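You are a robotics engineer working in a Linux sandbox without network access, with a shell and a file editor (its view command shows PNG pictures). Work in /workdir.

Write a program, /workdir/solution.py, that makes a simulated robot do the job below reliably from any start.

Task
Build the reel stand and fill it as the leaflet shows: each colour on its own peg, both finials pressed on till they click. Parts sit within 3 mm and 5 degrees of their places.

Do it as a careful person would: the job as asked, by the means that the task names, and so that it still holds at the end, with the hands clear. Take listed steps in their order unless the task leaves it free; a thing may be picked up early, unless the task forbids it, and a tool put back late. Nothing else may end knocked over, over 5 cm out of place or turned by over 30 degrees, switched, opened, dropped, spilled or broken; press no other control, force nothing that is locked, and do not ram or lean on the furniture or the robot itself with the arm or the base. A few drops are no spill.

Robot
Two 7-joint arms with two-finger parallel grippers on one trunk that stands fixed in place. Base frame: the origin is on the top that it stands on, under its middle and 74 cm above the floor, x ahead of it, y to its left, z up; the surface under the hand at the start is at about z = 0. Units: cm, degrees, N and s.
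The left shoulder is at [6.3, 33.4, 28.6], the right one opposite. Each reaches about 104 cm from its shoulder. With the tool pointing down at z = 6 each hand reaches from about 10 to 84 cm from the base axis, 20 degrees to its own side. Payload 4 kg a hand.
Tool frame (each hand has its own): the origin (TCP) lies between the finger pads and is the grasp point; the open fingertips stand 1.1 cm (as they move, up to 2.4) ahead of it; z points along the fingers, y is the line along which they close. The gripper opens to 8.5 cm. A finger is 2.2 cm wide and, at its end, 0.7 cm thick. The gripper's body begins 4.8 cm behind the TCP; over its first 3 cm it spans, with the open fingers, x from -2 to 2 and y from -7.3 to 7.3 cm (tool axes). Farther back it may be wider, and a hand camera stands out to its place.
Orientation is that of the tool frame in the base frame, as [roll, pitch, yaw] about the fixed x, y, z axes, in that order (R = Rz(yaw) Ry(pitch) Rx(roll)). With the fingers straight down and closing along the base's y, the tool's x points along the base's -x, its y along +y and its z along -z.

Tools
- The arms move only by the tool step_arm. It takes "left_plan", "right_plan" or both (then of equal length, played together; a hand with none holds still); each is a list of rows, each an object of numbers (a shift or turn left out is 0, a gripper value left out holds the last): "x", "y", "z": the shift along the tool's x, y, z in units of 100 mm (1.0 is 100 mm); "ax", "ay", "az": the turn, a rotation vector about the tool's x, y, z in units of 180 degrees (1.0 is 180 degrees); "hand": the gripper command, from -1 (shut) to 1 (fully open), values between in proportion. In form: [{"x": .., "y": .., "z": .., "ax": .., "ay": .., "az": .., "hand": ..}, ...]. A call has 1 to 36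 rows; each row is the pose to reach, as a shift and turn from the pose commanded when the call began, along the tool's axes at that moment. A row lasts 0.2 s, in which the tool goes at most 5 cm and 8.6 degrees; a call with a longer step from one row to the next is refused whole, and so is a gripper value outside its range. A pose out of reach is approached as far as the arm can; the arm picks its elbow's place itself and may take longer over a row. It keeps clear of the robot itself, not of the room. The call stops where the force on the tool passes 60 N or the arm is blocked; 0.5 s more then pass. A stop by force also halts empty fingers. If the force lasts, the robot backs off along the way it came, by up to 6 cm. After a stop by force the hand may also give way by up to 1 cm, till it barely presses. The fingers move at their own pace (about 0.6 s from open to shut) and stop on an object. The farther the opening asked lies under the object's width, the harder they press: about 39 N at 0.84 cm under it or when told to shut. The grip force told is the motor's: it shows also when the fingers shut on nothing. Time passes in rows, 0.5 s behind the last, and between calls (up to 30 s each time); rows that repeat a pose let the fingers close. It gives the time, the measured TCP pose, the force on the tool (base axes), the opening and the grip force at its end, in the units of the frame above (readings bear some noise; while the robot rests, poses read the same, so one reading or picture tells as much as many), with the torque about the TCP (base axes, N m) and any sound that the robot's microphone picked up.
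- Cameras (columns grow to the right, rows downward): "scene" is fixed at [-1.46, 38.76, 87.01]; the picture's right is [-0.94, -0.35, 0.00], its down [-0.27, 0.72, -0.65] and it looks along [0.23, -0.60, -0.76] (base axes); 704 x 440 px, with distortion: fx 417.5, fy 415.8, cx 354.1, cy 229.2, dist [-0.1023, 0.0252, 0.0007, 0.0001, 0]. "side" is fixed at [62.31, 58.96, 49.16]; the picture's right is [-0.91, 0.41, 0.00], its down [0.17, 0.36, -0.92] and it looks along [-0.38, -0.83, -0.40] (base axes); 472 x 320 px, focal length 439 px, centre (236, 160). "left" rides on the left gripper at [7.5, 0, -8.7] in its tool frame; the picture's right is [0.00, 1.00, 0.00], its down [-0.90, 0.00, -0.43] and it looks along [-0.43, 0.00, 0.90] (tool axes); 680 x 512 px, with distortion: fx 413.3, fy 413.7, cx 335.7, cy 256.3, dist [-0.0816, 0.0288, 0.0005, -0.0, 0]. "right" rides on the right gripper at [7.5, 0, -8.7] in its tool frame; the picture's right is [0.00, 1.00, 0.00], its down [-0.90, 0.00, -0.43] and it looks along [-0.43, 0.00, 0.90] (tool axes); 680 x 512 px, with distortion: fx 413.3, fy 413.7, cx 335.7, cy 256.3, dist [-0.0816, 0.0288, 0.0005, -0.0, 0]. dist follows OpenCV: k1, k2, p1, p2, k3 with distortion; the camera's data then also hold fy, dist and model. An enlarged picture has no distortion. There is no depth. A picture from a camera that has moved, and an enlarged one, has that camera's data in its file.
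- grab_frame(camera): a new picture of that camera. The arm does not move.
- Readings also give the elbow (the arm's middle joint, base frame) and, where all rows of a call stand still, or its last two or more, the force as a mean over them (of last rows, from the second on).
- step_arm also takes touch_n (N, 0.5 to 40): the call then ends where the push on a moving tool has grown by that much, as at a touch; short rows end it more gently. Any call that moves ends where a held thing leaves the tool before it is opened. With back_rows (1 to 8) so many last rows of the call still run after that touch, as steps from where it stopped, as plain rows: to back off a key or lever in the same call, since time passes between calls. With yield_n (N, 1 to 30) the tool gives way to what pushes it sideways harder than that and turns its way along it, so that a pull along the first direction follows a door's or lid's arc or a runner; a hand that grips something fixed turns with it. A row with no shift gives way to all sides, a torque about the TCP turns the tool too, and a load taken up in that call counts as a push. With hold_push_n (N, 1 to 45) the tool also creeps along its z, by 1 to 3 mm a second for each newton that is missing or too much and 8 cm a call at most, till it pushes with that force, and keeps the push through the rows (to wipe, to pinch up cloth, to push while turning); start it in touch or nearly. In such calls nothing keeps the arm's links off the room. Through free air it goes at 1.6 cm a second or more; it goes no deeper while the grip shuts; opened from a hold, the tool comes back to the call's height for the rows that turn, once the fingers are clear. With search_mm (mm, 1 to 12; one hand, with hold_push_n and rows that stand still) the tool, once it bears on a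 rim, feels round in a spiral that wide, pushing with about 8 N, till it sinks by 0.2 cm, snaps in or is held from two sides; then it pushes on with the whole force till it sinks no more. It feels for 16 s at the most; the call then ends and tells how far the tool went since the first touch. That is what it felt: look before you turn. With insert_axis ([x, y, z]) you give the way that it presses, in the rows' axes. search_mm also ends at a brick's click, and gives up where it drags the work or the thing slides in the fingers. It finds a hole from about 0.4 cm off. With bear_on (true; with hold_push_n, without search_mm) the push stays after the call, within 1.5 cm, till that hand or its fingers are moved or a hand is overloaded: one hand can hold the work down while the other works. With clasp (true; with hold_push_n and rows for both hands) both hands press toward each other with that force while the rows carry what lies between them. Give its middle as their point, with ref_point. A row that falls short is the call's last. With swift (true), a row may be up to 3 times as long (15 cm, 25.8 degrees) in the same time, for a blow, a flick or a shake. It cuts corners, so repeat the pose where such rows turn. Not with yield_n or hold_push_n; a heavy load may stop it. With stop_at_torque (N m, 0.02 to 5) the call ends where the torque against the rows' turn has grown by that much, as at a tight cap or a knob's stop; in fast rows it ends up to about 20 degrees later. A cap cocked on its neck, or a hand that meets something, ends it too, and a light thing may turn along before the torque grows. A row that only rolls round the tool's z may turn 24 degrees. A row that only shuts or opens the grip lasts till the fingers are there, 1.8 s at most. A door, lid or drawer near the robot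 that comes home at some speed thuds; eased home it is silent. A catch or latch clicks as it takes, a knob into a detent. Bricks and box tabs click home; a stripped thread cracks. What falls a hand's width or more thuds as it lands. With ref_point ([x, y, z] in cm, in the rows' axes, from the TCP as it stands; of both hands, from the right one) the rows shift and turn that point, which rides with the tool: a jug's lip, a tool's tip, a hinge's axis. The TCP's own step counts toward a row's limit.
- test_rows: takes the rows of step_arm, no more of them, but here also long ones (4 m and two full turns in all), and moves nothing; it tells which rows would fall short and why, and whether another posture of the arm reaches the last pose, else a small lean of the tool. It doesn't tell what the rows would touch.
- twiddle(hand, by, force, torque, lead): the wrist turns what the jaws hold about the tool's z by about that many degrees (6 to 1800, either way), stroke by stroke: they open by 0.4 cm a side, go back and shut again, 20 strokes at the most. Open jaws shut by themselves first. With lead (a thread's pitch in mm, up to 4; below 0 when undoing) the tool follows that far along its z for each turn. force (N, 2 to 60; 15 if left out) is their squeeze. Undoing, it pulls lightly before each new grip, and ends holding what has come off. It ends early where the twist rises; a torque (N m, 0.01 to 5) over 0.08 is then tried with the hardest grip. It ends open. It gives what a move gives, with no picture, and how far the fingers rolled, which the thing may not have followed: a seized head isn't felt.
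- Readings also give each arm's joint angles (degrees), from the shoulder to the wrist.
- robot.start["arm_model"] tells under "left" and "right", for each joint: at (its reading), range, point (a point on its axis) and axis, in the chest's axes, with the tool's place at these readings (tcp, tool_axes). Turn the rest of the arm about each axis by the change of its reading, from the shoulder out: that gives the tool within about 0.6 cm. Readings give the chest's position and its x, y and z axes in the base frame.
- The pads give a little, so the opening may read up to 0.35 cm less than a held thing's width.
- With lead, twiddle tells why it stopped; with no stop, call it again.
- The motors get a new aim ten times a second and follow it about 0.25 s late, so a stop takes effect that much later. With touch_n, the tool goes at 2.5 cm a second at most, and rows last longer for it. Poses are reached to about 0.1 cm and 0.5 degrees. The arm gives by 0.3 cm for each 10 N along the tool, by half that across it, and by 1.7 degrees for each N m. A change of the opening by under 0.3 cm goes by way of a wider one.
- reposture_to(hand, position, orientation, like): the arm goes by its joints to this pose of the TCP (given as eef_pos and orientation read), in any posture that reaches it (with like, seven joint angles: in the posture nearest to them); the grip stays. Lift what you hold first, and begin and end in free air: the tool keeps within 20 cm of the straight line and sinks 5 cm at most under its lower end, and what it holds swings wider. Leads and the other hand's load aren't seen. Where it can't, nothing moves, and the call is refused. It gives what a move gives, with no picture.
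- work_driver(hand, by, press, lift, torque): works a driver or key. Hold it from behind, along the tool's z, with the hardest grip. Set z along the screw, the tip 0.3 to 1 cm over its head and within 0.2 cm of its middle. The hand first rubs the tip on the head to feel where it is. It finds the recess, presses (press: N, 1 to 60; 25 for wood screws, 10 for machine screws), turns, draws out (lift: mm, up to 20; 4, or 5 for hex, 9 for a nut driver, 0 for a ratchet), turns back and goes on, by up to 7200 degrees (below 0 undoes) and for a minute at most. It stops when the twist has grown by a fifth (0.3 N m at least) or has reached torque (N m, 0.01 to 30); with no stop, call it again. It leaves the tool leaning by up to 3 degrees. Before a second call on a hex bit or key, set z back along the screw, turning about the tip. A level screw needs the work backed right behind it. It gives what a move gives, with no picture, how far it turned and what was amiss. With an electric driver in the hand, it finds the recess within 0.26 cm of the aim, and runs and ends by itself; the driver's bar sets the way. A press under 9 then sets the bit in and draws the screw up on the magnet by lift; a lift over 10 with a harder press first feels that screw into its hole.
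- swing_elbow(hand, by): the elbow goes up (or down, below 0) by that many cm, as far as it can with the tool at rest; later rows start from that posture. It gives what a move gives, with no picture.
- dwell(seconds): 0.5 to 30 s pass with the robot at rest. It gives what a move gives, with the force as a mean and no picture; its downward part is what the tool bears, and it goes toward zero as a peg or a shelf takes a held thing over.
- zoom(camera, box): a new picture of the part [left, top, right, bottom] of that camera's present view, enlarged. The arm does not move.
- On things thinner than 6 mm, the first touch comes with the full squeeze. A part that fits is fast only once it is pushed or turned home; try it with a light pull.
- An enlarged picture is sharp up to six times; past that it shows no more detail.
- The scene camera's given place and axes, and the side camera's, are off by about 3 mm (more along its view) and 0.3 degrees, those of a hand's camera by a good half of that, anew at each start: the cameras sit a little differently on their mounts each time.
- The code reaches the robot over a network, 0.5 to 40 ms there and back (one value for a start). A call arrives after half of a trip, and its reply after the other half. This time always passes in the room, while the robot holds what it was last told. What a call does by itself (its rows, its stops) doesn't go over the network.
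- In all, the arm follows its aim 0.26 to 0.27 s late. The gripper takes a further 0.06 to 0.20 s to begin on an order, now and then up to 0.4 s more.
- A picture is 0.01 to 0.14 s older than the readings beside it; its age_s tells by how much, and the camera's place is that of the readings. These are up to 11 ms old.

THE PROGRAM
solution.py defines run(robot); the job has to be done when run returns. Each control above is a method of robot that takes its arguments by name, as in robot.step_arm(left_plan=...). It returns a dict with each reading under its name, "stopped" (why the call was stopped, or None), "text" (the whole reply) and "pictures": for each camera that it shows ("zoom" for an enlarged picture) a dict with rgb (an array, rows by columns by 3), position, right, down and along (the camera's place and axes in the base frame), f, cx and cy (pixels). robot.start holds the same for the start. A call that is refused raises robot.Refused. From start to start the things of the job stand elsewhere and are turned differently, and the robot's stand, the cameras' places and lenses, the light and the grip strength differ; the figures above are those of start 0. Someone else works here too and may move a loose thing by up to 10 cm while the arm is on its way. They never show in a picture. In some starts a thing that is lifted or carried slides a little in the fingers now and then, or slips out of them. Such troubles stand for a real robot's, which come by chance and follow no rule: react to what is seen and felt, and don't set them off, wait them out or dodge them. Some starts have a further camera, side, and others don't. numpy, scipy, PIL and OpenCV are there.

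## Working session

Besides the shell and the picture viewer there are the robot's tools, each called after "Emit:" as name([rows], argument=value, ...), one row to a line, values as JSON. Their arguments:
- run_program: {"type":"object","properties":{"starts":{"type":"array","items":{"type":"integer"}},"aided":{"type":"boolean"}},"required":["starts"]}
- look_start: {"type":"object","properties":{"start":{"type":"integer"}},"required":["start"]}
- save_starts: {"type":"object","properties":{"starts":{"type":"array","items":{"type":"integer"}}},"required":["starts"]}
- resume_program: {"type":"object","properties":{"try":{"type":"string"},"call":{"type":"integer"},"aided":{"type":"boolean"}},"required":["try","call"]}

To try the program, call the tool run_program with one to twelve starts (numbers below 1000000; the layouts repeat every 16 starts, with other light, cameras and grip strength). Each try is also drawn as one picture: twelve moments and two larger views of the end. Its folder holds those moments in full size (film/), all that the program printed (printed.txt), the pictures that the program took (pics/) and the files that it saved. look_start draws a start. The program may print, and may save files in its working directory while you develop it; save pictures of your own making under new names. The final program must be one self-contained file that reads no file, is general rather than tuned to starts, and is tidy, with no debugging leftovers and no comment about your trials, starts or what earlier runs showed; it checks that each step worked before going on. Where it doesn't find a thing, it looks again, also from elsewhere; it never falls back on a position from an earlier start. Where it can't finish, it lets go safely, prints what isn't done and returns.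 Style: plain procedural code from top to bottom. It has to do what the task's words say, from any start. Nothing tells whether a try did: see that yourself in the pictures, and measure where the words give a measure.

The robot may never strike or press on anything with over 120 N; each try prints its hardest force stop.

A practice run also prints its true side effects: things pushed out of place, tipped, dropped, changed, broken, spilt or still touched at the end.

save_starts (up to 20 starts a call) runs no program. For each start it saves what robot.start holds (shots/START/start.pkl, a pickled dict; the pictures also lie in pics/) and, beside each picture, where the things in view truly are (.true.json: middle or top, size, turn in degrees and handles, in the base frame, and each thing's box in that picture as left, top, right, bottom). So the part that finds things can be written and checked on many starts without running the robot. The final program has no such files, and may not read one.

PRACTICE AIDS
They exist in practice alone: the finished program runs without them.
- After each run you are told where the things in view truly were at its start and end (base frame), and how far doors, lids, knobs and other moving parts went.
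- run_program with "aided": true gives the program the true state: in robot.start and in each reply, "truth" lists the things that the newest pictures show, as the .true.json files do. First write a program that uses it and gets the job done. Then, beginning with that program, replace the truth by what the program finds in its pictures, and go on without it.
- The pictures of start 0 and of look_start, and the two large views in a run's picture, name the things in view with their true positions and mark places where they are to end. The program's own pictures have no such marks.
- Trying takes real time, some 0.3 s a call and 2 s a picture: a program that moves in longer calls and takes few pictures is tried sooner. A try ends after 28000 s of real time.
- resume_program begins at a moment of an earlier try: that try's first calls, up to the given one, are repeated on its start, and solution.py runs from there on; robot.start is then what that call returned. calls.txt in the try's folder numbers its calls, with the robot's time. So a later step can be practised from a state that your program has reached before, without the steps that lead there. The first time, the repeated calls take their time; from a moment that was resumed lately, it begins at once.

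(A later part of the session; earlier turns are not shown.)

```bash
cd /workdir && cat src/30*
```

```text
# ------------------------------------------------------------------------------------------ pictures


def make_view(hand, picture):
    told = shift(*picture["position"])
    told[:3, :3] = Rotation.from_matrix(np.c_[picture["right"], picture["down"], picture["along"]]).as_matrix()
    view = {"hand": hand, "rgb": np.ascontiguousarray(picture["rgb"], np.uint8), "told": told,
            "focal": np.array([picture["f"], picture.get("fy", picture["f"])]),
            "middle": np.array([picture["cx"], picture["cy"]]), "dist": np.array(picture.get("dist", np.zeros(5)), float),
            "opening": ARMS[hand]["opening"], "other_arm": arm_balls(OTHER[hand])}
    return calibrated(view)


def calibrated(view):
    arm = ARMS[view["hand"]]
    view["camera"] = shift(*arm["offset"]) @ view["told"] @ arm["mount"]
    view["tool"] = shift(*arm["offset"]) @ view["told"] @ inverse(MOUNT)
    view["edges"] = None
    return view


def look(robot, hand):
    """A picture of this hand's camera, once the arm is at rest."""
    note(robot.dwell(seconds=0.5))
    view = make_view(hand, robot.grab_frame(camera=hand)["pictures"][hand])
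    ARMS[hand]["bias"] = ARMS[hand]["reading"][:3, 3] - view["tool"][:3, 3]
    return view


def to_pixels(view, points):
    """Pixels of points given in the camera's frame."""
    depth = np.maximum(points[..., 2], 0.01)
    x, y = np.clip(points[..., 0] / depth, -3, 3), np.clip(points[..., 1] / depth, -3, 3)
    k1, k2, p1, p2, k3 = view["dist"]
    square = np.minimum(x * x + y * y, 1.6)
    gain = 1 + square * (k1 + square * (k2 + square * k3))
    return np.stack([x * gain + 2 * p1 * x * y + p2 * (square + 2 * x * x),
                     y * gain + p1 * (square + 2 * y * y) + 2 * p2 * x * y], -1) * view["focal"] + view["middle"]


def project(view, points):
    return to_pixels(view, carry(inverse(view["camera"]), points))


def rays_through(view, pixels):
    lens = np.array([[view["focal"][0], 0, view["middle"][0]], [0, view["focal"][1], view["middle"][1]], [0, 0, 1]])
    flat = cv2.undistortPoints(np.vstack([pixels, [0, 0]]).astype(float)[:, None], lens, view["dist"])[:-1, 0]
    return np.c_[flat, np.ones(len(flat))] @ view["camera"][:3, :3].T


def in_picture(view, pixels, border=4):
    height, width = view["rgb"].shape[:2]
    return (pixels >= border).all(-1) & (pixels < np.array([width, height]) - 1 - border).all(-1)


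def sample(image, pixels, method=cv2.INTER_LINEAR):
    grid = pixels.reshape(-1, pixels.shape[-2], 2).astype(np.float32)
    values = cv2.remap(image, grid, None, method, borderMode=cv2.BORDER_REPLICATE)
    return values.reshape(pixels.shape[:-1] + image.shape[2:]).astype(np.float32)


def behind_solids(eye, points, pose, solids, margin):
    """Which points these solids, grown by the margin, hide from the eye."""
    back = inverse(pose)
    start = carry(back, points)
    ray = carry(back, eye) - start
    ray = np.where(np.abs(ray) < 1e-9, 1e-9, ray)
    hidden = np.zeros(len(points), bool)
    for solid in solids:
        offset, half = start - solid[:3], solid[3:6] + margin
        bounds = np.stack([(-half - offset) / ray, (half - offset) / ray])
        enter, leave = bounds.min(0).max(1), bounds.max(0).min(1)
        if solid[6]:
            a, b = (ray[:, :2] ** 2).sum(1), (ray[:, :2] * offset[:, :2]).sum(1)
            root = np.sqrt(np.maximum(b * b - a * ((offset[:, :2] ** 2).sum(1) - half[0] ** 2), 0))
            enter, leave = np.maximum(enter, (-b - root) / a), np.minimum(leave, (-b + root) / a)
        hidden |= np.maximum(enter, 0) < np.minimum(leave, 1)
    return hidden


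def behind_balls(eye, points, balls):
    ray, middles = points - eye, balls[:, :3] - eye
    along, square = ray @ middles.T, (ray ** 2).sum(1)[:, None]
    share = np.clip(along / square, 0, 1)
    return ((middles ** 2).sum(1) - 2 * share * along + share ** 2 * square < balls[:, 3] ** 2).any(1)


def unhidden(eye, points, others, margin):
    """Which points none of these bodies hides from the eye."""
    shown = np.ones(len(points), bool)
    rays = unit(points - eye)
    for pose, solids in others:
        middles = carry(pose, solids[:, :3]) - eye
        middle = middles.mean(0)
        size = (np.linalg.norm(middles - middle, axis=1) + np.linalg.norm(solids[:, 3:6] + margin, axis=1)).max()
        near = shown & (middle @ middle - (rays @ middle) ** 2 < size ** 2)
        if near.any():
            shown[near] = ~behind_solids(eye, points[near], pose, solids, margin)
    return shown


def in_sight(view, points, others, margin=0.04):
    """Which points lie in the picture and behind neither the robot nor the other bodies."""
    eye = view["camera"][:3, 3]
    fingers = carried_balls(view["tool"], finger_balls(view["opening"]) + [0, 0, 0, 0.13])
    shown = in_picture(view, project(view, points))
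    shown[shown] = unhidden(eye, points[shown], others, margin) & unhidden(eye, points[shown], [(np.eye(4), TRUNK)], -0.5)
    shown[shown] = ~behind_balls(eye, points[shown], np.vstack([fingers, view["other_arm"]]))
    return shown


# ------------------------------------------------------------------------------------------ fitting edges


def edge_points(edges, pose):
    """Points and directions of edge samples in a camera's frame, given the part's pose in that frame."""
    points, directions = carry(pose, edges[:, :3]), edges[:, 3:6] @ pose[:3, :3].T
    return points + edges[:, 6:7] * unit(np.cross(points, directions)), directions


def facing(edges, eye):
    """The edge samples with those of rounded rims turned to face this eye, given in the part's frame."""
    below = (edges[:, 6] != 0) & (edges[:, 5] == 0) & (edges[:, 2] > eye[2])
    return np.where(below[:, None], edges * [1, 1, 1, -1, -1, -1, 1, 1], edges)


def shown_edges(view, kind, pose, others):
    """The edge samples of a part that this view should show."""
    eye = view["camera"][:3, 3]
    edges = facing(EDGES[kind], carry(inverse(pose), eye))
    points, directions = edge_points(edges, inverse(view["camera"]) @ pose)
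    sideways = np.abs((unit(points) * directions).sum(1)) < 0.975
    points = carry(view["camera"], points)
    return edges[sideways & in_sight(view, points, others) & unhidden(eye, points, [(pose, SOLIDS[kind])], -0.02)]


def find_edges(view, edges, pose, reach):
    """For each sample the picture's edge within reach (pixels): its pixel, its normal and its strength."""
    points, directions = edge_points(edges, pose)
    pixels = to_pixels(view, points)
    along = unit(to_pixels(view, points + 0.01 * directions) - pixels)
    normals = np.c_[along[:, 1], -along[:, 0]]
    steps = np.arange(-np.ceil(reach) - 1.5, np.ceil(reach) + 1.6, 0.5)
    grid = pixels[:, None] + steps[None, :, None] * normals[:, None]
    profile = sum(sample(view["rgb"], grid + side * along[:, None], cv2.INTER_CUBIC)
                  for side in (-1.5, -0.5, 0.5, 1.5)) / 4 + 10
    # An edge lies where the light itself changes fastest; its strength is judged as the eye would.
    slope, contrast = (profile[:, 3:] ** power - profile[:, :-3] ** power for power in (2.2, 0.5))
    slope, steps = np.linalg.norm(slope, axis=2) * (edges[:, 7:8] * slope.sum(2) >= 0), steps[4:-1] - 0.75
    before, peak, after = slope[:, :-2], slope[:, 1:-1], slope[:, 2:]
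    strength = np.linalg.norm(contrast[:, 1:-1], axis=2) * (peak >= before) * (peak > after)
    rows, best = np.arange(len(edges)), (np.minimum(strength, 2.5) / (1 + (steps / reach) ** 2)).argmax(1)
    before, peak, after = before[rows, best], peak[rows, best], after[rows, best]
    offsets = steps[best] + 0.25 * np.clip((after - before) / (2 * peak - before - after + 1e-6), -1, 1)
    return pixels + offsets[:, None] * normals, normals, strength[rows, best]


def fit_edges(sightings, spread, reaches):
    """Finds the numbers (near zero, by spread) that lay edges best on pictures.

    A sighting is (view, edges, function from the numbers to the edges' pose in the camera's frame); reaches
    are the distances in cm over which edges are sought, round by round. Gives the numbers, their
    uncertainty, the share of the samples that lie on an edge, and the count of samples.
    """
    sightings = [sighting for sighting in sightings if len(sighting[1])]
    spread = np.array(spread, float)
    free = np.flatnonzero(spread)
    numbers, doubt = np.zeros(len(spread)), spread.copy()
    if not sightings:
        return numbers, doubt, 0.0, 0
    scales = [view["focal"][0] / np.median(carry(place(numbers), edges[:, :3])[:, 2]) for view, edges, place in sightings]
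    for reach in reaches:
        found = [find_edges(view, edges, place(numbers), max(2.0, reach * scale))
                 for (view, edges, place), scale in zip(sightings, scales)]

        def misses(values):
            return np.concatenate([((to_pixels(view, edge_points(edges, place(values))[0]) - pixels) * normals).sum(1)
                                   for (view, edges, place), (pixels, normals, _) in zip(sightings, found)])

        trust = np.clip((np.concatenate([strength for _, _, strength in found]) - 0.2) / 0.6, 0, 1)
        scale = np.concatenate([np.full(len(edges), s) for (_, edges, _), s in zip(sightings, scales)])
        miss = misses(numbers)
        slopes = np.stack([(misses(numbers + 1e-3 * np.eye(len(spread))[i]) - miss) / 1e-3 for i in free], 1)
        noise, change = np.maximum(0.6, 0.02 * scale), np.zeros(len(free))
        for narrowing in (1, 0.5, 0.3, 0.2, 0.2):
            width = np.maximum(noise, narrowing * reach * scale)
            weights = trust / (1 + ((miss + slopes @ change) / width) ** 2) ** 1.5 / noise ** 2
            normal = slopes.T @ (slopes * weights[:, None]) + np.diag(spread[free] ** -2.0)
            change = -np.linalg.solve(normal, slopes.T @ (weights * miss) + numbers[free] / spread[free] ** 2)
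        numbers[free] += change
    doubt[free] = np.sqrt(np.diag(np.linalg.inv(normal)))
    hits = trust * (np.abs(misses(numbers)) < np.maximum(1.0, 0.06 * scale))
    return numbers, doubt, hits.mean(), len(hits)


def nudged(pose, numbers, pivot):
    """The pose shifted and turned along the axes of the pivot frame."""
    return pivot @ shift(*numbers[:3]) @ turn(*numbers[3:6]) @ inverse(pivot) @ pose


def fit_parts(views, parts, others, pivot, spread, reaches):
    """Fits parts (kind, pose) that move as one. Gives their motion, and the rest as fit_edges does."""
    motion = np.eye(4)
    for rounds in (reaches, reaches[-2:]):
        sightings = []
        for view in views:
            back = inverse(view["camera"])
            for kind, pose in parts:
                mates = [(motion @ place, SOLIDS[mate]) for mate, place in parts if place is not pose]
                sightings.append((view, shown_edges(view, kind, motion @ pose, others + mates),
                                  lambda numbers, back=back, pose=motion @ pose, pivot=motion @ pivot:
                                  back @ nudged(pose, numbers, pivot)))
        numbers, doubt, share, count = fit_edges(sightings, spread, rounds)
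        motion = nudged(motion, numbers, motion @ pivot)
    return motion, doubt, share, count
```

```bash
cd /workdir && cat src/40*
```

```text
# ------------------------------------------------------------------------------------------ finding parts

CELL, BINS, SAMPLES = 0.25, 24, 60
LEAST_SHARE = {"base": 0.4, "leaflet": 0.6, "cheek": 0.6, "rail": 0.65, "bar": 0.7, "reel": 0.6, "finial": 0.72}
YAWS = {"base": range(0, 180, 2), "leaflet": range(-40, 41), "cheek": range(0, 360, 3), "rail": range(0, 360, 2),
        "bar": range(0, 360, 2), "reel": range(0, 360, 12), "finial": range(0, 360, 15)}
# The ways in which a fallen part may be turned, lying or leaning on something.
TUMBLES = {"cheek": [turn(x=lean) @ turn(y=roll) for roll in range(-108, 109, 9) for lean in (0, -7, 7, -14, 14)],
           "rail": [turn(y=lean) @ turn(x=roll) for roll in range(-120, 121, 30) for lean in range(0, 36, 5)],
           "bar": [turn(y=lean) @ turn(x=roll) for roll in range(0, 180, 30) for lean in range(0, 56, 5)],
           "reel": [turn(y=lean) for lean in range(0, 91, 15)],
           "finial": [turn(y=lean) for lean in (0, 28, 56, 84, 112, 140)]}
# How high up it may have come to rest.
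TOP_LEVELS = {"cheek": 4, "rail": 11, "bar": 18, "reel": 15, "finial": 18}


def on_level(eyes, rays, z):
    return eyes + rays * (z - eyes[..., 2:]) / rays[..., 2:]


def sliding(kind, pose):
    """The pivot and the spread of a fit in which a part may slide and turn on what it rests on."""
    spins = kind in ROUND and abs(pose[2, 2]) > 0.99
    return shift(*pose[:3, 3]), np.array([1.0, 1.0, 0.0, 0.0, 0.0, 0.0 if spins else 10.0])


def floating(kind, pose):
    """The pivot and the spread of a fit in which a part may move in every way."""
    return pose @ shift(*BALLS[kind][:, :3].mean(0)), np.array([1.0, 1.0, 1.0, 15.0, 15.0, 0.0 if kind in ROUND else 15.0])


def upright(pose):
    """Whether a part stands on the table as it was laid out."""
    return pose[2, 2] > 0.9999 and abs(pose[2, 3]) < 0.01


def picture_edges(view):
    """For each edge pixel of a picture: the eye, the ray through it, and a ray one pixel farther along the edge."""
    image = cv2.GaussianBlur(np.sqrt(view["rgb"] + np.float32(10)), (0, 0), 0.7)
    across, down = (cv2.Sobel(image, cv2.CV_32F, *order) for order in ((1, 0), (0, 1)))
    rows, columns = np.nonzero(cv2.Canny(np.int16(100 * across), np.int16(100 * down), 130, 220, L2gradient=True))
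    slopes = np.stack([across[rows, columns], down[rows, columns]], -1)
    slope = unit(slopes[np.arange(len(rows)), (slopes ** 2).sum(2).argmax(1)])
    eye, pixels = view["camera"][:3, 3], np.c_[columns, rows]
    rays, ahead = rays_through(view, pixels), rays_through(view, pixels + np.c_[-slope[:, 1], slope[:, 0]])
    keep = unit(rays)[:, 2] < -0.5
    keep[keep] = in_sight(view, on_level(eye, rays[keep], 2), [])
    return np.stack([0 * rays + eye, rays, ahead], 1)[keep]


def open_edges(view, known, z=0.0):
    """The edges in a view as points and directions at this height, apart from those that known bodies would hide."""
    if view["edges"] is None:
        view["edges"] = picture_edges(view)
    points, ahead = (on_level(view["edges"][:, 0], view["edges"][:, i], z) for i in (1, 2))
    eye = view["camera"][:3, 3]
    shown = unhidden(eye, points + 1.5 * unit(points - eye), known, 0.2)
    return points[shown], unit(ahead - points)[shown]


def outline(kind, rest):
    """Points, directions and shades of the edges that a part in this pose shows from above."""
    camera = shift(z=300) @ DOWNWARD
    edges = facing(EDGES[kind], carry(inverse(rest), camera[:3, 3]))
    points, directions = edge_points(edges, inverse(camera) @ rest)
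    points, directions = carry(camera, points), directions @ camera[:3, :3].T
    shown = np.flatnonzero(unhidden(camera[:3, 3], points + [0, 0, 0.6], [(rest, SOLIDS[kind])], 0.06)
                           & (np.abs(directions[:, 2]) < 0.8))
    shown = shown[np.linspace(0, len(shown) - 1, SAMPLES).astype(int)]
    return points[shown], directions[shown], edges[shown, 7] * (rest[2, 2] > 0.9)


def edge_map(views, known, z, corner, size):
    """By direction and by cell of the table, how well these views show an edge at this height (4 at most)."""
    total = np.zeros((BINS, size, size), np.uint8)
    for view in views:
        points, directions = open_edges(view, known, z)
        cells = np.clip(np.round((points[:, :2] - corner) / CELL).astype(int), 0, size - 1)
        grid = np.zeros_like(total)
        for slack in (-0.7, 0, 0.7):
            bins = np.round(bearing(*directions[:, :2].T) * BINS / 360 + slack).astype(int) % BINS
            grid[bins, cells[:, 0], cells[:, 1]] = 1
        total += np.array([cv2.dilate(plane, np.ones((3, 3), np.uint8)) for plane in grid]) + grid
    return np.minimum(total, 4)


def guesses(views, known, kind, rests, area, most):
    """Rough poses of a part in one of these rests within the area (x, y, half width), by how much of its outline shows."""
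    rim, size = int((np.abs(EDGES[kind][:, :3]).max() + 2) / CELL), int(2 * area[2] / CELL)
    corner = np.array(area[:2]) - area[2]
    maps, peaks = {}, []
    for rest in rests:
        points, directions, shades = outline(kind, rest)
        keys = [(round(3 * z) / 3, shade != 0) for z, shade in zip(points[:, 2], shades)]
        for z, shaded in set(keys) - set(maps):
            grid = edge_map(views, known, z, corner - rim * CELL, size + 2 * rim)
            maps[z, shaded] = grid if shaded else np.maximum(grid[:BINS // 2], grid[BINS // 2:])
        best, best_yaw = np.zeros((size, size), np.uint8), np.zeros((size, size), np.int16)
        for yaw in [0] if kind in ROUND and rest[2, 2] > 0.99 else YAWS[kind]:
            cells = np.round(carry(turn(z=yaw), points)[:, :2] / CELL).astype(int) + rim
            bins = np.round((bearing(*directions[:, :2].T) + yaw + 180 * (shades < 0)) * BINS / 360).astype(int)
            votes = np.zeros_like(best)
            for (i, j), k, key in zip(cells.tolist(), bins.tolist(), keys):
                votes += maps[key][k % len(maps[key]), i:i + size, j:j + size]
            best_yaw[votes > best] = yaw
            best = np.maximum(best, votes)
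        for _ in range(1 + most // len(rests)):
            i, j = np.unravel_index(best.argmax(), best.shape)
            peaks.append((int(best[i, j]), shift(*corner + CELL * np.array([i, j])) @ turn(z=best_yaw[i, j]) @ rest))
            cv2.circle(best, (int(j), int(i)), int(1.5 / CELL), 0, -1)
    return [pose for votes, pose in sorted(peaks, key=lambda peak: -peak[0])[:most] if votes > 0.6 * SAMPLES]


def best_fits(views, known, kind, poses, freedom, wanted):
    """Fits a part from each of these rough poses, and gives the best fits that leave each other room."""
    fits, found = [], []
    for pose in poses:
        motion, doubt, share, count = fit_parts(views, [(kind, pose)], known, *freedom(kind, pose), (0.6, 0.3, 0.15))
        if share > LEAST_SHARE[kind] and count > 35 and doubt[:3].max() < 0.2:
            fits.append((share * count / (count + 0.2 * len(EDGES[kind])), motion @ pose))
    for merit, pose in sorted(fits, key=lambda fit: -fit[0]):
        balls = carried_balls(pose, BALLS[kind])
        distances = np.min([balls[:, 2]] + [distance_to(*body, balls[:, :3]) for body in known + found], 0)
        if len(found) < wanted and distances.min() > -0.35 and (distances - balls[:, 3]).min() < 0.8:
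            dbg("found", kind, pose[:3, 3], pose[2, :3], float(merit))
            found.append((pose, SOLIDS[kind]))
    return [pose for pose, _ in found]


def find_standing(views, kind, lost):
    """Where the views show these lost things standing on the table, beside the known bodies."""
    known = bodies() + held_bodies() + WORLD["walls"]
    eyes = np.array([view["camera"][:3, 3] for view in views])
    area = (*eyes[:, :2].mean(0), eyes[:, 2].max() + np.ptp(eyes[:, :2], axis=0).max() / 2)
    poses = guesses(views, known, kind, [np.eye(4)], area, len(lost) + 8)
    return best_fits(views, known, kind, poses + [thing["pose"] for thing in lost[:2] if upright(thing["pose"])], sliding, len(lost))


def find_fallen(views, kind, lost, near):
    """Where views from several sides show these lost things near this point, however they lie and on whatever."""
    known = bodies() + WORLD["walls"]
    rests = [resting(kind, attitude, level) for attitude in TUMBLES[kind] for level in np.arange(0, TOP_LEVELS[kind], 1.6)]
    poses = best_fits(views, known, kind, guesses(views, known, kind, rests, (*near[:2], 24), 40), floating, len(lost))
    return [shift(*pose[:2, 3]) @ turn(z=bearing(*pose[:2, 0]))
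            if np.abs(carry(pose, EDGES[kind][:, :3])[:, 2] - EDGES[kind][:, 2]).max() < 0.5 else pose for pose in poses]


def find_walls(views):
    """Takes the strongest long line at the back of the table, and that at its right, for the foot of a wall.

    While a wall isn't seen, the arms keep out of all room beyond the parts and their own first places.
    """
    points, directions = (np.concatenate(part) for part in zip(*(open_edges(view, bodies()) for view in views)))
    inside = np.array([pose[:3, 3] for pose, _ in bodies()] + [view["tool"][:3, 3] for view in WORLD["first"].values()])
    WORLD.update(walls=[], bounds=[])
    for heading, nearest in ((0, 62), (-90, 39)):
        local, along = carry(turn(z=-heading), points), carry(turn(z=-heading), directions)
        nearest = max(nearest, carry(turn(z=-heading), inside)[:, 0].max() + 2)
        cells = np.unique(np.round(local[(np.abs(along[:, 0]) < 0.15) & (local[:, 0] > nearest), :2]).astype(int), axis=0)
        lengths = np.bincount(cells[:, 0], minlength=1)
        seen = lengths.max() >= 12
        distance = np.flatnonzero(lengths >= 0.7 * lengths.max())[0] - 0.5 if seen else nearest + 4
        dbg("wall", heading, distance, lengths.max())
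        WORLD["walls" if seen else "bounds"].append((turn(z=heading), np.array([box(distance, 200, -150, 150, -10, 150)])))


def tint_of(views, pose):
    """The tint of the label of the reel at this pose, which is the same at both ends."""
    spokes = np.stack([ring(0, 0, REEL_TOP, r, 24)[:, :3] for r in (0.8, 0.95, 1.1, 1.33, 1.37, 1.4, 1.43)], 1)
    tints = []
    for view in views:
        for end in (pose, pose @ shift(z=REEL_TOP) @ DOWNWARD):
            shown = in_sight(view, carry(end, spokes[:, -1] + [0, 0, 0.1]), bodies())
            if shown.sum() >= 6 and angle_between(end[:3, 2], view["camera"][:3, 3] - carry(end, [0, 0, REEL_TOP])) < 75:
                pixels = project(view, carry(end, spokes[shown]))
                colours = np.log(np.maximum(sample(view["rgb"], pixels, cv2.INTER_CUBIC), 0) + 5)
                label, rim = np.median(colours[:, :3], (0, 1)), np.median(colours[:, 3:].max(1), 0)
                tints.append([label[0] - label[1], label[2] - label[1], (label - rim).mean()])
    return np.median(tints, 0) if tints else None


def things_of(kind, *states):
    return [thing for thing in THINGS if thing["kind"] == kind and (not states or thing["state"] in states)]


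def claim(views, kinds=tuple(COUNTS), fallen_near=None):
    """Finds in these views what it can of the things whose place isn't known."""
    for kind in kinds:
        lost = things_of(kind, "lost")
        if not lost:
            continue
        poses = find_standing(views, kind, lost) if fallen_near is None else find_fallen(views, kind, lost, fallen_near)
        tints = [tint_of(views, pose) if kind == "reel" else np.zeros(3) for pose in poses]
        costs = [[(0.3 if thing["tint"] is None or tint is None else np.linalg.norm(thing["tint"] - tint))
                  + 0.002 * gap_between(thing["pose"], pose) for pose, tint in zip(poses, tints)] for thing in lost]
        for i, j in zip(*linear_sum_assignment(np.reshape(costs, (len(lost), len(poses))))):
            if lost[i]["tint"] is None:
                lost[i]["tint"] = tints[j]
            if lost[i]["tint"] is not None:
                lost[i].update(pose=poses[j], state="loose")


def calibrate(views, things):
    """Finds how each camera sits on its hand, and each arm on the table, from the fingers and these things."""
    sightings = []
    for view in views:
        first = 9 * list(SIDES).index(view["hand"])

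        def mount(numbers, first=first):
            return shift(*numbers[first + 3:first + 6]) @ turn(*numbers[first + 6:first + 9])

        if view["opening"] > FULL_OPENING - 0.1:
            sightings.append((view, FINGER_EDGES, lambda numbers, mount=mount: inverse(MOUNT @ mount(numbers))))
        for i, thing in enumerate(things):
            def place(numbers, view=view, first=first, mount=mount, at=18 + 3 * i, pose=thing["pose"]):
                camera = shift(*numbers[first:first + 3]) @ view["told"] @ mount(numbers)
                return inverse(camera) @ shift(*numbers[at:at + 2]) @ swung(pose, numbers[at + 2])

            sightings.append((view, shown_edges(view, thing["kind"], thing["pose"], bodies([thing])), place))
    spread = [0.1, 0.1, 0.1, 0.15, 0.15, 0.25, 0.2, 0.2, 0.2] * 2 + [1, 1, 3] * len(things)
    numbers, _, share, _ = fit_edges(sightings, spread, (0.4, 0.25, 0.15, 0.08, 0.05))
    dbg("calibration", numbers[:18], share)
    for hand, (offset, slide, tilt) in zip(SIDES, numbers[:18].reshape(2, 3, 3)):
        ARMS[hand].update(offset=offset, mount=shift(*slide) @ turn(*tilt))
    for thing, (x, y, yaw) in zip(things, numbers[18:].reshape(-1, 3)):
        thing["pose"] = shift(x, y) @ swung(thing["pose"], yaw)
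    for view in views:
        calibrated(view)


def see_loose(view, wanted):
    """Checks the places of the loose things in this view. Those that are wanted count as lost if they aren't seen."""
    doubtful = []
    for thing in THINGS:
        if thing["state"] == "loose" and gap_between(thing["pose"], view["camera"]) < 1.7 * view["camera"][2, 3]:
            kind, pose = thing["kind"], thing["pose"]
            pivot, spread = sliding(kind, pose)
            motion, doubt, share, count = fit_parts([view], [(kind, pose)], bodies([thing]) + held_bodies(), pivot,
                                                    0.3 * spread, (0.5, 0.25, 0.1))
            if count > 35 and share > 0.72:
                thing["pose"] = motion @ pose
            elif count > 35:
                dbg("doubtful", kind, pose[:2, 3], float(share), count)
                thing["state"] = "lost"
                doubtful.append((thing, share))
    claim([view])
    for thing, share in doubtful:
        if share > 0.55 or not any(thing is one for one in wanted):
            thing["state"] = "loose"


def fit_stand(views, pose, slack):
    """Fits the stand's frame as a whole from this rough pose. Gives the share of its edges seen, and its motion."""
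    frame = [thing for thing in THINGS if thing["state"] == "placed" and thing["kind"] not in ROUND]
    jump = pose @ inverse(stand_pose())
    motion, doubt, share, count = fit_parts(
        views, [(thing["kind"], jump @ thing["pose"]) for thing in frame], bodies(frame) + held_bodies(),
        pose, (slack, slack, min(slack / 3, 0.06), 0, 0, 4 * slack), (0.2 + slack, 0.3, 0.15, 0.08))
    dbg("stand", (motion @ pose - stand_pose())[:3, 3], turn_of(motion @ jump)[2], doubt[[0, 1, 2, 5]], float(share), count)
    return share * (count > 20), motion @ jump


def move_stand(motion):
    for thing in THINGS:
        if thing["state"] == "placed":
            thing["pose"] = shift(z=-motion[2, 3]) @ motion @ thing["pose"]


def see_stand(view, slack=0.5, carriers=()):
    """Fits the stand within about this slack, and then the carriers on it. False if it isn't there."""
    share, motion = fit_stand([view], stand_pose(), slack)
    if share < 0.65:
        return False
    arm = ARMS[view["hand"]]
    change = np.clip(arm["offset"][2] - motion[2, 3], -0.3, 0.3) - arm["offset"][2]
    arm.update(offset=arm["offset"] + [0, 0, change], bias=arm["bias"] - [0, 0, change])
    calibrated(view)
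    move_stand(motion)
    for thing in carriers:
        motion, _, share, count = fit_parts([view], [(thing["kind"], thing["pose"])], bodies([thing]) + held_bodies(),
                                            thing["pose"], (0.03, 0.03, 0, 0, 0, 0.15), (0.15, 0.08))
        if share > 0.6 and count > 40:
            dbg("carrier", (motion @ thing["pose"] - thing["pose"])[:2, 3], turn_of(motion)[2], float(share), count)
            thing["pose"] = motion @ thing["pose"]
    return True


def see_load(view):
    """Fits where the held part sits in the fingers. False if it isn't seen there.

    Unless the picture plainly shows that it has slid, it keeps the height and the tilt that it had.
    """
    thing, tool = ARMS[view["hand"]]["holds"], view["tool"]
    kind, held, pads, reaches = thing["kind"], tool @ thing["in_hand"], tool @ shift(z=1.4), (0.4, 0.2, 0.1, 0.05)
    motion, _, best_share, count = fit_parts([view], [(kind, held)], bodies(), tool @ thing["footing"],
                                             (0.1, 0.1, 0, 0, 0, 0 if kind in ROUND else 0.5), reaches)
    if count < 15:
        return True
    points, steady, steady_share = shown_edges(view, kind, held, [])[:, :3], motion @ held, best_share
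    best = steady
    slides = sorted(((x, z, tilt) for x in (0, 0.7, -0.7) for z in (0, 0.7, 1.4, -0.7) for tilt in (0, 8, -8, 18, -18)),
                    key=lambda slide: abs(slide[0]) + abs(slide[1]) + abs(slide[2]) / 12)
    for tries, (x, z, tilt) in enumerate(slides[:30]):
        pose = nudged(held, (x, 0, z, 0, tilt, 0), pads)
        motion, _, share, count = fit_parts([view], [(kind, pose)], bodies(), pads, (0.12, 0.1, 0.12, 0.3, 2, 0.5), reaches)
        moved = [np.abs(project(view, carry(motion @ pose, points)) - project(view, carry(old, points))).max()
                 for old in (steady, held)]
        if tries == 0:
            dbg("moved", np.array(moved), float(steady_share), float(share))
        if (moved[0] > 2.5 or moved[1] > 6) and share > (max(best_share, steady_share + 0.1) if tries else best_share - 0.03):
            best_share, best = share, motion @ pose
        if best_share > 0.82 - 0.005 * tries:
            break
    dbg("load", (best - held)[:3, 3], turn_of(inverse(held) @ best), best is not steady, float(best_share), count, tries)
    if best_share > 0.4:
        thing["in_hand"] = inverse(tool) @ best
    return best_share > 0.4
```

```bash
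cd /workdir && cat src/50* src/60* src/70* src/80*
```

```text
# ------------------------------------------------------------------------------------------ looking around

LOOKOUT_HEIGHT = 38.0


def stand_pose():
    return THINGS[0]["pose"]


def park(robot, hand):
    """Takes this arm up and away from the stand."""
    arm = ARMS[hand]
    if arm["parked"]:
        return
    poses = np.array([tool_pose(carry(shift(*shoulder(hand)[:2]) @ turn(z=swing), [30, 0, 43]), swing + spin)
                      for swing in range(-80, 81, 10) for spin in (0, 90, -90)])
    merits = np.linalg.norm(poses[:, :2, 3] - [45, stand_pose()[1, 3]], axis=1) + SIDES[hand] * poses[:, 1, 3]
    free = clearance(hand, poses, arm["opening"], load_balls(hand)) > 3
    arm["parked"] = travel(robot, hand, poses[free][np.argsort(-merits[free], kind="stable")][:9])


def go(robot, hand, goals, opening=None):
    """Travels to one of the goals, once the other arm has made way."""
    park(robot, OTHER[hand])
    ARMS[hand]["parked"] = False
    return travel(robot, hand, goals, opening)


def lookouts(hand, points, weights, heading):
    """Poses high over the table from which this hand's camera sees these points, each with its merit."""
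    middle, foot = np.average(points, 0, weights), shoulder(hand)[:2]
    poses, merits = [], []
    for spin in range(-180, 180, 30):
        for pitch in (10, -5, 25):
            pose = tool_pose((0, 0, LOOKOUT_HEIGHT), heading + spin, pitch)
            camera = pose @ MOUNT
            spot = (middle - on_level(camera[:3, 3], camera[:3, :3] @ [0, -0.15, 1], 0))[:2] - foot
            pose[:2, 3] = foot + unit(spot) * np.clip(np.linalg.norm(spot), 28, 58)
            poses.append(pose)
            merits.append(-abs(spin) / 400 - abs(pitch - 10) / 200)
    poses = np.array(poses)
    free = (joint_room(hand, poses) > 3) & (poses[:, 0, 3] < 55)
    free[free] = clearance(hand, poses[free], ARMS[hand]["opening"], load_balls(hand), [OTHER[hand]]) > 3
    rated = []
    for pose, merit in zip(poses[free], np.array(merits)[free]):
        view = dict(WORLD["first"][hand], camera=pose @ MOUNT, tool=pose, other_arm=np.zeros((0, 4)))
        rated.append((merit + np.average(well_seen(view, points), weights=weights), hand, pose))
    return rated


def well_seen(view, points):
    return in_sight(view, points, bodies() + WORLD["walls"]) & (unit(points - view["camera"][:3, 3])[:, 2] < -0.72)


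def look_over(robot, hands, points, weights, heading):
    """A view of these points from above, with the camera's side near this heading. None if there is no way."""
    rated = sorted((lookout for hand in hands for lookout in lookouts(hand, points, weights, heading)),
                   key=lambda lookout: -lookout[0])
    for hand in dict.fromkeys(hand for _, hand, _ in rated):
        poses = [pose for _, owner, pose in rated if owner == hand]
        if go(robot, hand, poses[:6], FULL_OPENING if ARMS[hand]["holds"] is None else None):
            return look(robot, hand)
    return None


def patch(x, y, half, z=3.0):
    """Points on a square, a little above the table."""
    steps = np.arange(-half, half + 0.1, 3)
    return np.array([[x + i, y + j, z] for i in steps for j in steps])


def search(robot, near, views, kinds=tuple(COUNTS), looks=9):
    """Looks for the lost things from ever new places, first where it hasn't seen the table near this point."""
    table = patch(near[0], near[1], 72)
    table = table[(table[:, 0] > -6) & (table[:, 0] < 72)]
    for pose, solids in WORLD["walls"] + [(np.eye(4), TRUNK)]:
        table = table[distance_to(pose, solids, table) > 1]
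    weights = np.exp(-np.linalg.norm(table[:, :2] - near[:2], axis=1) / 14)
    for pose, solids in bodies():
        weights[distance_to(pose, solids, table) < 0.5] = 0
    for view in views:
        weights[well_seen(view, table)] *= 0.05
    for count in range(looks):
        if not any(things_of(kind, "lost") for kind in kinds):
            break
        close = np.linalg.norm(table[::7, None] - table, axis=2) < 16
        chosen = close[(close @ weights).argmax()]
        hands = [hand for hand, arm in ARMS.items() if arm["holds"] is not None] or list(ARMS)
        view = look_over(robot, hands, table[chosen], weights[chosen], 90 - 100 * count)
        weights[chosen] *= 0.4
        if view is not None:
            views.append(view)
            weights[well_seen(view, table)] *= 0.1
            claim([view], kinds)
            claim(views, kinds)


def survey(robot):
    """Finds the parts, the leaflets and the walls, and calibrates the cameras. False if there is no base."""
    views = list(WORLD["first"].values())
    find_walls(views)
    search(robot, stand_pose()[:3, 3], views, ["base"])
    if THINGS[0]["state"] == "lost":
        return False
    x, y = stand_pose()[:2, 3]
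    for hand, ahead, aside, heading in (("left", 5, 12, 0), ("left", 5, 8, 90), ("left", 5, 32, 90), ("left", 0, 12, -90),
                                        ("right", 8, -10, 90), ("right", 8, -36, 90), ("right", 12, -20, 0),
                                        ("right", 5, -12, -100)):
        points = patch(x + ahead, y + aside, 12, 8)
        view = look_over(robot, [hand], points, np.ones(len(points)), heading)
        if view is not None:
            views.append(view)
            find_walls(views)
    calibrate(views, THINGS[:1])
    WORLD["walls"] = []
    WORLD["leaflets"] = [(pose, SOLIDS["leaflet"]) for pose in find(views, "leaflet", [np.eye(4)])]
    claim(views, ["cheek", "rail"])
    calibrate(views, [thing for thing in THINGS if thing["state"] == "loose"])
    claim(views)
    find_walls(views)
    search(robot, stand_pose()[:3, 3], views)
    left_end = max(carry(pose, solids[:, :3])[:, 1].max() for pose, solids in bodies())
    WORLD["unknown"] = [(np.eye(4), np.array([box(-20, 80, left_end + 18, left_end + 90, 0, 34)])),
                        (np.eye(4), np.array([box(53, 80, left_end + 5, left_end + 20, 0, 27)]))]
    return True
# ------------------------------------------------------------------------------------------ choosing grasps

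HOVER = 9.0
# How far over its seat each part first meets what it goes onto.
ENTRIES = {"cheek": BASE_TOP - SLOT_FLOOR, "rail": PIN_LENGTH, "reel": PEG_TOP - RAIL_TOP, "bar": PIN_TOP - POST_TOP,
           "finial": PIN_TOP - POST_TOP - BAR_TOP}
# A cheek goes into its slot heel first: its height over the rim, its shift along the slot, and its tilt.
CHEEK_ENTRY = ((0.45, -0.25, -2), (-0.1, -0.25, -2), (-0.1, 0.1, -2), (-0.35, 0.06, 0))
# Grips of each part: the pads' middle (x, y), the height of their lowest corner, how far they reach past
# their middle, the camera's side, the width gripped, and how much this grip is avoided.
GRIPS = {
    "cheek": [(0, -0.3, 2.0, 1.5, -90, 1.8, 0), (0, 0, 3.0, 1.0, -90, 1.8, 0.1), (0, 2.7, 5.2, 1.1, -90, 1.8, 0.15),
              (0, 7.5, 10.8, 1.3, -90, 1.8, 0.4), (0, 7.5, 10.8, 1.3, 0, 2.0, 0.6), (0, 7.5, 10.8, 1.3, 180, 2.0, 0.6)],
    "rail": [(3.0, 0, 0.2, 0.5, 0, 3.6, 0), (0, 0, 0.2, 0.5, 0, 3.6, 0.2), (-3.0, 0, 0.2, 0.5, 0, 3.6, 0.5)],
    "bar": [(4.6, 0, 0.4, 0.9, 0, 1.8, 0), (7.0, 0, 0.4, 0.9, 0, 1.8, 0.4), (4.6, 0, 1.2, 0.5, 0, 1.8, 0.5)],
    "reel": [(0, 0, 2.0, 1.2, 0, 2.9, 0), (0, 0, 2.8, 0.8, 0, 2.9, 0.2)],
    "finial": [(0, 0, 0.5, 1.2, 0, 2.16, 0)],
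}
PITCHES = (0, 12, -12, 24, -24, 36, -36, 48, -48, 60, -60)
SPINS = {"cheek": [0], "rail": [0, 180], "bar": [0, 180], "reel": range(0, 360, 15), "finial": range(0, 360, 15)}


def grasps(kind):
    """The tool's poses in a part's frame, each with its width and its cost, the cheapest first."""
    found = []
    for x, y, low, reach, heading, width, cost in GRIPS[kind]:
        hand = np.vstack([finger_balls(width + 1), HAND_BALLS])
        for pitch in PITCHES:
            height = low + reach * np.cos(np.radians(pitch)) + 1.1 * abs(np.sin(np.radians(pitch)))
            pose = tool_pose((x, y, height), heading, pitch) @ shift(z=reach - fingertip(width))
            if (distance_to(np.eye(4), SOLIDS[kind], carry(pose, hand[:, :3])) - hand[:, 3]).min() > 0.3:
                found.append((cost + abs(pitch) / 120 + (pitch < 0) * 0.05, width, pose))
    return sorted(found, key=lambda grasp: grasp[0])


def gaps_above(hand, poses, opening, thing):
    """For each pose, the hand's least clearance there and on the way straight up."""
    chain = np.array([shift(z=rise) @ pose for pose in poses for rise in (0, 1.2, 2.5, 4.5, 6.5, HOVER)])
    return clearance(hand, chain, opening, but=[thing, OTHER[hand]]).reshape(len(poses), -1).min(1)


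def best_spin(hand, place, grasp, opening, thing):
    """The merit and the turn of the best way to hold a part at this place; the merit is negative if there is none."""
    spins = np.array([turn(z=spin) for spin in SPINS[thing["kind"]]])
    poses = place @ spins @ grasp
    rooms = np.minimum(joint_room(hand, poses), joint_room(hand, shift(z=HOVER) @ poses))
    able = (rooms > 0) & (poses[:, 2, 2] < -0.45) & (np.abs(poses[:, 2, 1]) < 0.15)
    if not able.any():
        return -1, None
    gaps = gaps_above(hand, poses[able], opening, thing)
    eyes = (shift(z=HOVER) @ poses[able] @ MOUNT)[:, :3, 3]
    shown = unhidden(poses[0, :3, 3], eyes, bodies([thing]) + [(np.eye(4), TRUNK)], 0.5)
    merits = np.where(gaps > 0.05, 2 * np.minimum(gaps, 0.5) + 0.02 * np.minimum(gaps, 3) + 0.3 * shown
                      + 0.05 * np.minimum(rooms[able], 6) + 0.001 * rooms[able], -1)
    merits -= np.abs(postures(hand, poses[able])[0][:, 6]) / 3000
    return merits.max(), spins[able][merits.argmax()]


def plan_move(thing, start, goal):
    """The best hand and grasp to take a part from one place to another, or None."""
    best, best_merit = None, -np.inf
    for number, (cost, width, grasp) in enumerate(grasps(thing["kind"])):
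        for hand in ARMS:
            price = 2 * cost + 0.5 * ARMS[hand]["parked"]
            if 3.4 - price <= best_merit or (hand, number) in thing["failed"]:
                continue
            taking, take_spin = best_spin(hand, start, grasp, width + 0.7, thing)
            giving, give_spin = best_spin(hand, goal, grasp, width + 0.5, thing) if taking > 0 else (-1, None)
            if giving > 0 and taking + giving - price > best_merit:
                best_merit = taking + giving - price
                best = {"hand": hand, "width": width, "grasp": grasp, "take_spin": take_spin, "give_spin": give_spin,
                        "merit": best_merit, "key": (hand, number)}
    return best


def free_spots(thing, near):
    """Upright poses for a part on free places of the table, the nearest to this point first."""
    balls = BALLS[thing["kind"]][::3]
    spots = patch(near[0], near[1], 45, 0)
    spots = spots[(spots[:, 0] > 12) & (spots[:, 0] < 62)]
    poses = np.array([shift(*spot) @ turn(z=yaw) for spot in spots[np.argsort(np.linalg.norm(spots - near, axis=1))]
                      for yaw in ([0] if thing["kind"] in ROUND else [0, 90, 180, 270])])
    points = balls[:, :3] @ poses[:, :3, :3].swapaxes(1, 2) + poses[:, None, :3, 3]
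    for pose, solids in obstacles([thing]):
        free = (distance_to(pose, solids, points) - balls[:, 3]).min(1) > 3.5
        poses, points = poses[free], points[free]
    return poses


def widest_opening(hand, pose, width, thing):
    for extra in (2.4, 1.6, 1.0, 0.7):
        if gaps_above(hand, [pose], width + extra, thing)[0] > extra / 4:
            break
    return width + extra
# ------------------------------------------------------------------------------------------ taking and placing


def rise(robot, hand, height, pace=2.0):
    return glide(robot, hand, shift(z=height) @ aimed_pose(hand), pace)


def still_held(hand):
    """Whether the fingers are still on the part. If not, it counts as lost from here on."""
    arm = ARMS[hand]
    if arm["holds"] is not None and arm["opening"] < 1.0:
        thing, arm["holds"] = arm["holds"], None
        pose = hand_pose(hand) @ thing["in_hand"]
        thing.update(state="lost", pose=shift(*pose[:2, 3]) @ turn(z=bearing(*pose[:2, 0])))
        print(f"A {thing['kind']} has slipped out of the fingers.")
    return arm["holds"] is not None


def take(robot, thing, plan):
    """Looks at a part from close by, grips it and lifts it. False if the plan has to be made anew."""
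    hand, width, arm = plan["hand"], plan["width"], ARMS[plan["hand"]]
    grasp, planned = plan["take_spin"] @ plan["grasp"], thing["pose"]
    clear_of_top = carry(planned, BALLS[thing["kind"]][:, :3])[:, 2].max() + 5 - (planned @ grasp)[2, 3]
    if not go(robot, hand, [shift(z=z) @ planned @ grasp for z in (max(HOVER, clear_of_top), HOVER)], width + 2.4):
        thing["failed"].append(plan["key"])
        return False
    steady = see_loose(look(robot, hand))
    if not steady or thing["state"] != "loose" or gap_between(thing["pose"], planned) > 0.6:
        return False
    pose = thing["pose"] @ grasp
    above = shift(z=aimed_pose(hand)[2, 3] - pose[2, 3]) @ pose
    follow(robot, hand, paced([aimed_pose(hand), above], 0.5) + [above], widest_opening(hand, pose, width, thing))
    if glide(robot, hand, shift(z=0.3) @ pose, 1.0, touch_n=5)["stopped"]:
        thing["failed"].append(plan["key"])
    else:
        settle(robot, hand, pose)
        set_opening(robot, hand, 0)
        if -0.6 < arm["opening"] - width < 0.2:
            thing.update(state="held", in_hand=inverse(hand_pose(hand)) @ thing["pose"] @ plan["take_spin"])
            arm["holds"] = thing
            rise(robot, hand, 5)
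            return still_held(hand)
        set_opening(robot, hand, max(arm["opening"], width) + 0.8)
    glide(robot, hand, above)
    return False


def release(robot, hand, width, state):
    """Lets the held part go where it stands, and lifts the hand off it."""
    arm = ARMS[hand]
    thing, arm["holds"] = arm["holds"], None
    thing.update(state=state, pose=hand_pose(hand) @ thing["in_hand"])
    set_opening(robot, hand, min(widest_opening(hand, hand_pose(hand), width, thing), width + 1.6))
    rise(robot, hand, HOVER)


def set_down(robot, plan, spot):
    """Stands the held part on a free spot of the table."""
    hand, thing = plan["hand"], ARMS[plan["hand"]]["holds"]
    spot = spot @ plan["give_spin"]
    if not go(robot, hand, [shift(z=6) @ spot @ inverse(thing["in_hand"])]) or not still_held(hand):
        return
    see_load(look(robot, hand))
    glide(robot, hand, shift(z=2) @ spot @ inverse(thing["in_hand"]))
    glide(robot, hand, shift(z=-0.6) @ spot @ inverse(thing["in_hand"]), 0.3, touch_n=3)
    if still_held(hand):
        release(robot, hand, plan["width"], "loose")
        thing.update(pose=spot, failed=[])
        see_loose(look(robot, hand))


def seat_pose(step):
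    """Where a step's part belongs, by where the parts that carry it were last seen."""
    places = [under["thing"]["pose"] @ inverse(under["seat"]) @ step["seat"] for under in step["on"]]
    left, right = carry(places[0], [-SLOT_X, 0, 0]), carry(places[-1], [SLOT_X, 0, 0])
    return shift(*(left + right) / 2) @ turn(z=bearing(*(right - left)[:2]))


def over_seat(step, plan, height, lean=np.eye(4)):
    """The tool's pose that holds the part this high over its seat, and off it by the lean."""
    return (shift(z=height) @ seat_pose(step) @ lean @ plan["give_spin"]
            @ inverse(ARMS[plan["hand"]]["holds"]["in_hand"]))


def heights_left(step, plan):
    """How far the held part stands over its seat, where that is least and where it is most."""
    points = BALLS[step["kind"]][:, :3]
    held = hand_pose(plan["hand"]) @ ARMS[plan["hand"]]["holds"]["in_hand"]
    heights = (carry(held, points) - carry(seat_pose(step) @ plan["give_spin"], points))[:, 2]
    return heights.min(), heights.max()


def sight_in(robot, step, hand, slack):
    """Measures the held part and the stand in one picture."""
    view = look(robot, hand)
    return still_held(hand) and see_load(view) and see_stand(view, slack, [under["thing"] for under in step["on"]])


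def lower_home(robot, step, plan, feel):
    """Lowers the held part from just over its seat, harder where it sticks. True if it goes home."""
    hand, kind, entry = plan["hand"], step["kind"], ENTRIES[step["kind"]]
    thing = ARMS[hand]["holds"]
    for height, along, tilt in CHEEK_ENTRY if kind == "cheek" else ((0.15, 0, 0), (-0.2, 0, 0)):
        settle(robot, hand, over_seat(step, plan, entry + height, shift(y=along) @ turn(x=tilt)))
        if not still_held(hand):
            return False
    for force in (7, 14, 22, 30) if kind == "finial" else (4, 8, 14):
        depth = heights_left(step, plan)[0] + 0.3 + force / 33
        glide(robot, hand, shift(z=-depth) @ aimed_pose(hand), 0.25, touch_n=force)
        view = look(robot, hand)
        if not still_held(hand):
            return False
        seen, (least, most) = see_load(view), heights_left(step, plan)
        dbg("left", least, most, thing["clicked"])
        if thing["clicked"] if kind == "finial" else seen and most < 0.4:
            return True
        if not seen or most - least > 0.45:
            return False
        if least > entry - 0.45:
            if not feel:
                return False
            feel_for_hole(robot, hand)
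            feel = False
            if not still_held(hand):
                return False
    return most < 0.2


def insert(robot, step, plan):
    """Carries the held part over its seat and lowers it home."""
    hand, kind, entry = plan["hand"], step["kind"], ENTRIES[step["kind"]]
    hover = entry + 3 if kind in ROUND else HOVER
    for attempt in range(5):
        arrived = go(robot, hand, [over_seat(step, plan, hover)])
        if not still_held(hand):
            return False
        if not arrived:
            ARMS[hand]["holds"]["failed"].append(plan["key"])
        if not arrived or not sight_in(robot, step, hand, 0.5):
            return False
        if gap_between(hand_pose(hand), over_seat(step, plan, hover)) > 0.8:
            continue
        glide(robot, hand, over_seat(step, plan, entry + 1.2), 1.5)
        settle(robot, hand, over_seat(step, plan, entry + 0.7))
        if sight_in(robot, step, hand, 0.06) and lower_home(robot, step, plan, kind in ROUND or attempt > 1):
            return True
        if not still_held(hand):
            return False
        rise(robot, hand, hover - heights_left(step, plan)[0], 1.0)
    return False


def feel_for_hole(robot, hand):
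    """Bears lightly straight down and feels around till the held part sinks."""
    pose = aimed_pose(hand)
    follow(robot, hand, [pose] * 8, hold_push_n=8, search_mm=3, insert_axis=(-pose[2, :3]).tolist())
    ARMS[hand]["aim"] = ARMS[hand]["reading"]


def seated(views, step):
    """Whether the views show the step's part home on its seat."""
    thing, kind, pose = step["thing"], step["kind"], seat_pose(step)
    spread = (0.04, 0.04, 0.5, 2 * (kind == "cheek"), 2 * (kind in ("rail", "bar")), 0)
    motion, doubt, share, count = fit_parts(views, [(kind, pose)], bodies([thing]), pose, spread, (0.5, 0.25, 0.1))
    points = carry(pose, EDGES[kind][:, :3])
    off = np.abs(carry(motion, points) - points)[:, 2].max()
    dbg("seated", step["name"], (motion @ pose - pose)[:3, 3], turn_of(motion), float(off), doubt[2:5], float(share), count)
    return share > 0.5 and off < 0.35
# ------------------------------------------------------------------------------------------ the job


def begin(reply):
    """Sets up what is known before the first move."""
    THINGS[:] = [{"kind": kind, "state": "lost", "pose": shift(30), "tint": None, "failed": [], "clicked": False}
                 for kind, count in COUNTS.items() for _ in range(count)]
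    for hand in SIDES:
        ARMS[hand] = {"bias": np.zeros(3), "offset": np.zeros(3), "mount": np.eye(4), "holds": None, "parked": False}
    note(reply)
    for arm in ARMS.values():
        arm["aim"] = arm["reading"]
    WORLD.update(leaflets=[], walls=[], bounds=[], unknown=[(np.eye(4), np.array([box(15, 80, -150, 150, -50, 29)]))],
                 first={hand: make_view(hand, reply["pictures"][hand]) for hand in SIDES})


def leaflet_steps():
    """The leaflet's steps in their order, each with its seat in the stand's frame and the steps that it rests on."""
    def step(name, kind, seat, on):
        return {"name": name, "kind": kind, "seat": seat, "on": on, "thing": None}

    base = dict(step("base", "base", np.eye(4), []), thing=THINGS[0])
    cheeks = [step(f"{side} cheek", "cheek", shift(-sign * SLOT_X, 0, SLOT_FLOOR), [base]) for side, sign in SIDES.items()]
    rails = [step(f"{row} rail", "rail", shift(0, y, SLOT_FLOOR + z), cheeks)
             for row, (y, z) in zip(("top", "middle", "bottom"), STEPS)]
    reels = [step(f"{colour} reel", "reel", rails[i // 4]["seat"] @ shift(PEGS_X[i % 4], 0, RAIL_TOP), [rails[i // 4]])
             for i, colour in enumerate(TINTS)]
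    bar = step("top bar", "bar", shift(0, POST_Y, SLOT_FLOOR + POST_TOP), cheeks)
    finials = [step(f"{side} finial", "finial", cheek["seat"] @ shift(0, POST_Y, POST_TOP + BAR_TOP), [cheek])
               for side, cheek in zip(SIDES, cheeks)]
    return cheeks + rails[::-1] + reels + [bar] + finials


def candidates(step):
    """The loose parts that can serve for a step."""
    if step["kind"] != "reel":
        return things_of(step["kind"], "loose")
    reels = [reel for reel in things_of("reel") if reel["tint"] is not None]
    costs = np.array([[((reel["tint"] - tint) ** 2).sum() for reel in reels] for tint in TINTS.values()])
    return [reels[j] for i, j in zip(*linear_sum_assignment(costs))
            if step["name"].startswith(list(TINTS)[i]) and reels[j]["state"] == "loose"]


def choose(step, goal):
    """The part that is best taken to this goal, and the plan for it (None if it needs a new grip on the way)."""
    plans = [(thing, plan_move(thing, thing["pose"], goal)) for thing in candidates(step)]
    return max(plans, key=lambda pair: -99 if pair[1] is None else pair[1]["merit"], default=(None, None))


def choose_front(steps):
    """The base is the same both ways round: its front is the side toward the robot, unless that cramps the arms."""
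    options = []
    for pose in (stand_pose(), stand_pose() @ turn(z=180)):
        before = [dict(thing) for thing in THINGS]
        merit = 2 * pose[0, 1]
        for step in steps:
            thing, plan = choose(step, pose @ step["seat"])
            merit += -3 if plan is None else plan["merit"]
            if thing is not None:
                thing.update(state="placed", pose=pose @ step["seat"])
        for thing, saved in zip(THINGS, before):
            thing.update(saved)
        options.append((merit, pose))
    THINGS[0].update(state="placed", pose=max(options, key=lambda option: option[0])[1])


def plan_stopover(thing, goal):
    """A spot on the table from which the part can be taken to its goal, and the plan to bring it there."""
    best = (-np.inf, None, None)
    for spot in free_spots(thing, (thing["pose"][:3, 3] + goal[:3, 3]) / 2 * [1, 1, 0])[:250:5]:
        plans = [plan_move(thing, thing["pose"], spot), plan_move(thing, spot, goal)]
        if None not in plans and plans[0]["merit"] + plans[1]["merit"] > best[0] + 0.2:
            best = (plans[0]["merit"] + plans[1]["merit"], spot, plans[0])
    return best[1:]


def put_away(robot, plan):
    """Stands whatever the hand still holds on the nearest free spot."""
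    hand = plan["hand"]
    thing = ARMS[hand]["holds"]
    for spot in free_spots(thing, hand_pose(hand)[:3, 3] * [1, 1, 0]) if still_held(hand) else []:
        merit, spin = best_spin(hand, spot, inverse(thing["in_hand"]), plan["width"] + 1.6, thing)
        if merit > 1:
            set_down(robot, dict(plan, give_spin=spin), spot)
        if not still_held(hand):
            return


def do_step(robot, step):
    """Puts a step's part on its seat. True once it is seen there."""
    for _ in range(8):
        for thing in THINGS:
            if thing["state"] == "lost":
                search(robot, thing["pose"][:3, 3], [], [thing["kind"]], 4)
        thing, plan = choose(step, seat_pose(step))
        if thing is None:
            return False
        spot = None
        if plan is None:
            spot, plan = plan_stopover(thing, seat_pose(step))
        if plan is None:
            return False
        dbg("STEP", step["name"], plan["hand"], plan["key"], thing["pose"][:2, 3], None if spot is None else spot[:2, 3])
        if not take(robot, thing, plan):
            continue
        if spot is not None:
            set_down(robot, plan, spot)
        elif insert(robot, step, plan):
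            release(robot, plan["hand"], plan["width"], "placed")
            step["thing"], thing["pose"] = thing, seat_pose(step)
            view = look(robot, plan["hand"])
            if see_stand(view) and seated([view], step):
                return True
            print("not seated", step["name"])
            return True
        put_away(robot, plan)
    return False


def run(robot):
    begin(robot.start)
    steps = leaflet_steps()
    if survey(robot):
        choose_front(steps)
        while steps and do_step(robot, steps[0]):
            steps.pop(0)
    for hand in ARMS:
        park(robot, hand)
    print("Not done: " + ", ".join(step["name"] for step in steps) if steps else "The reel stand is built and filled.")
```

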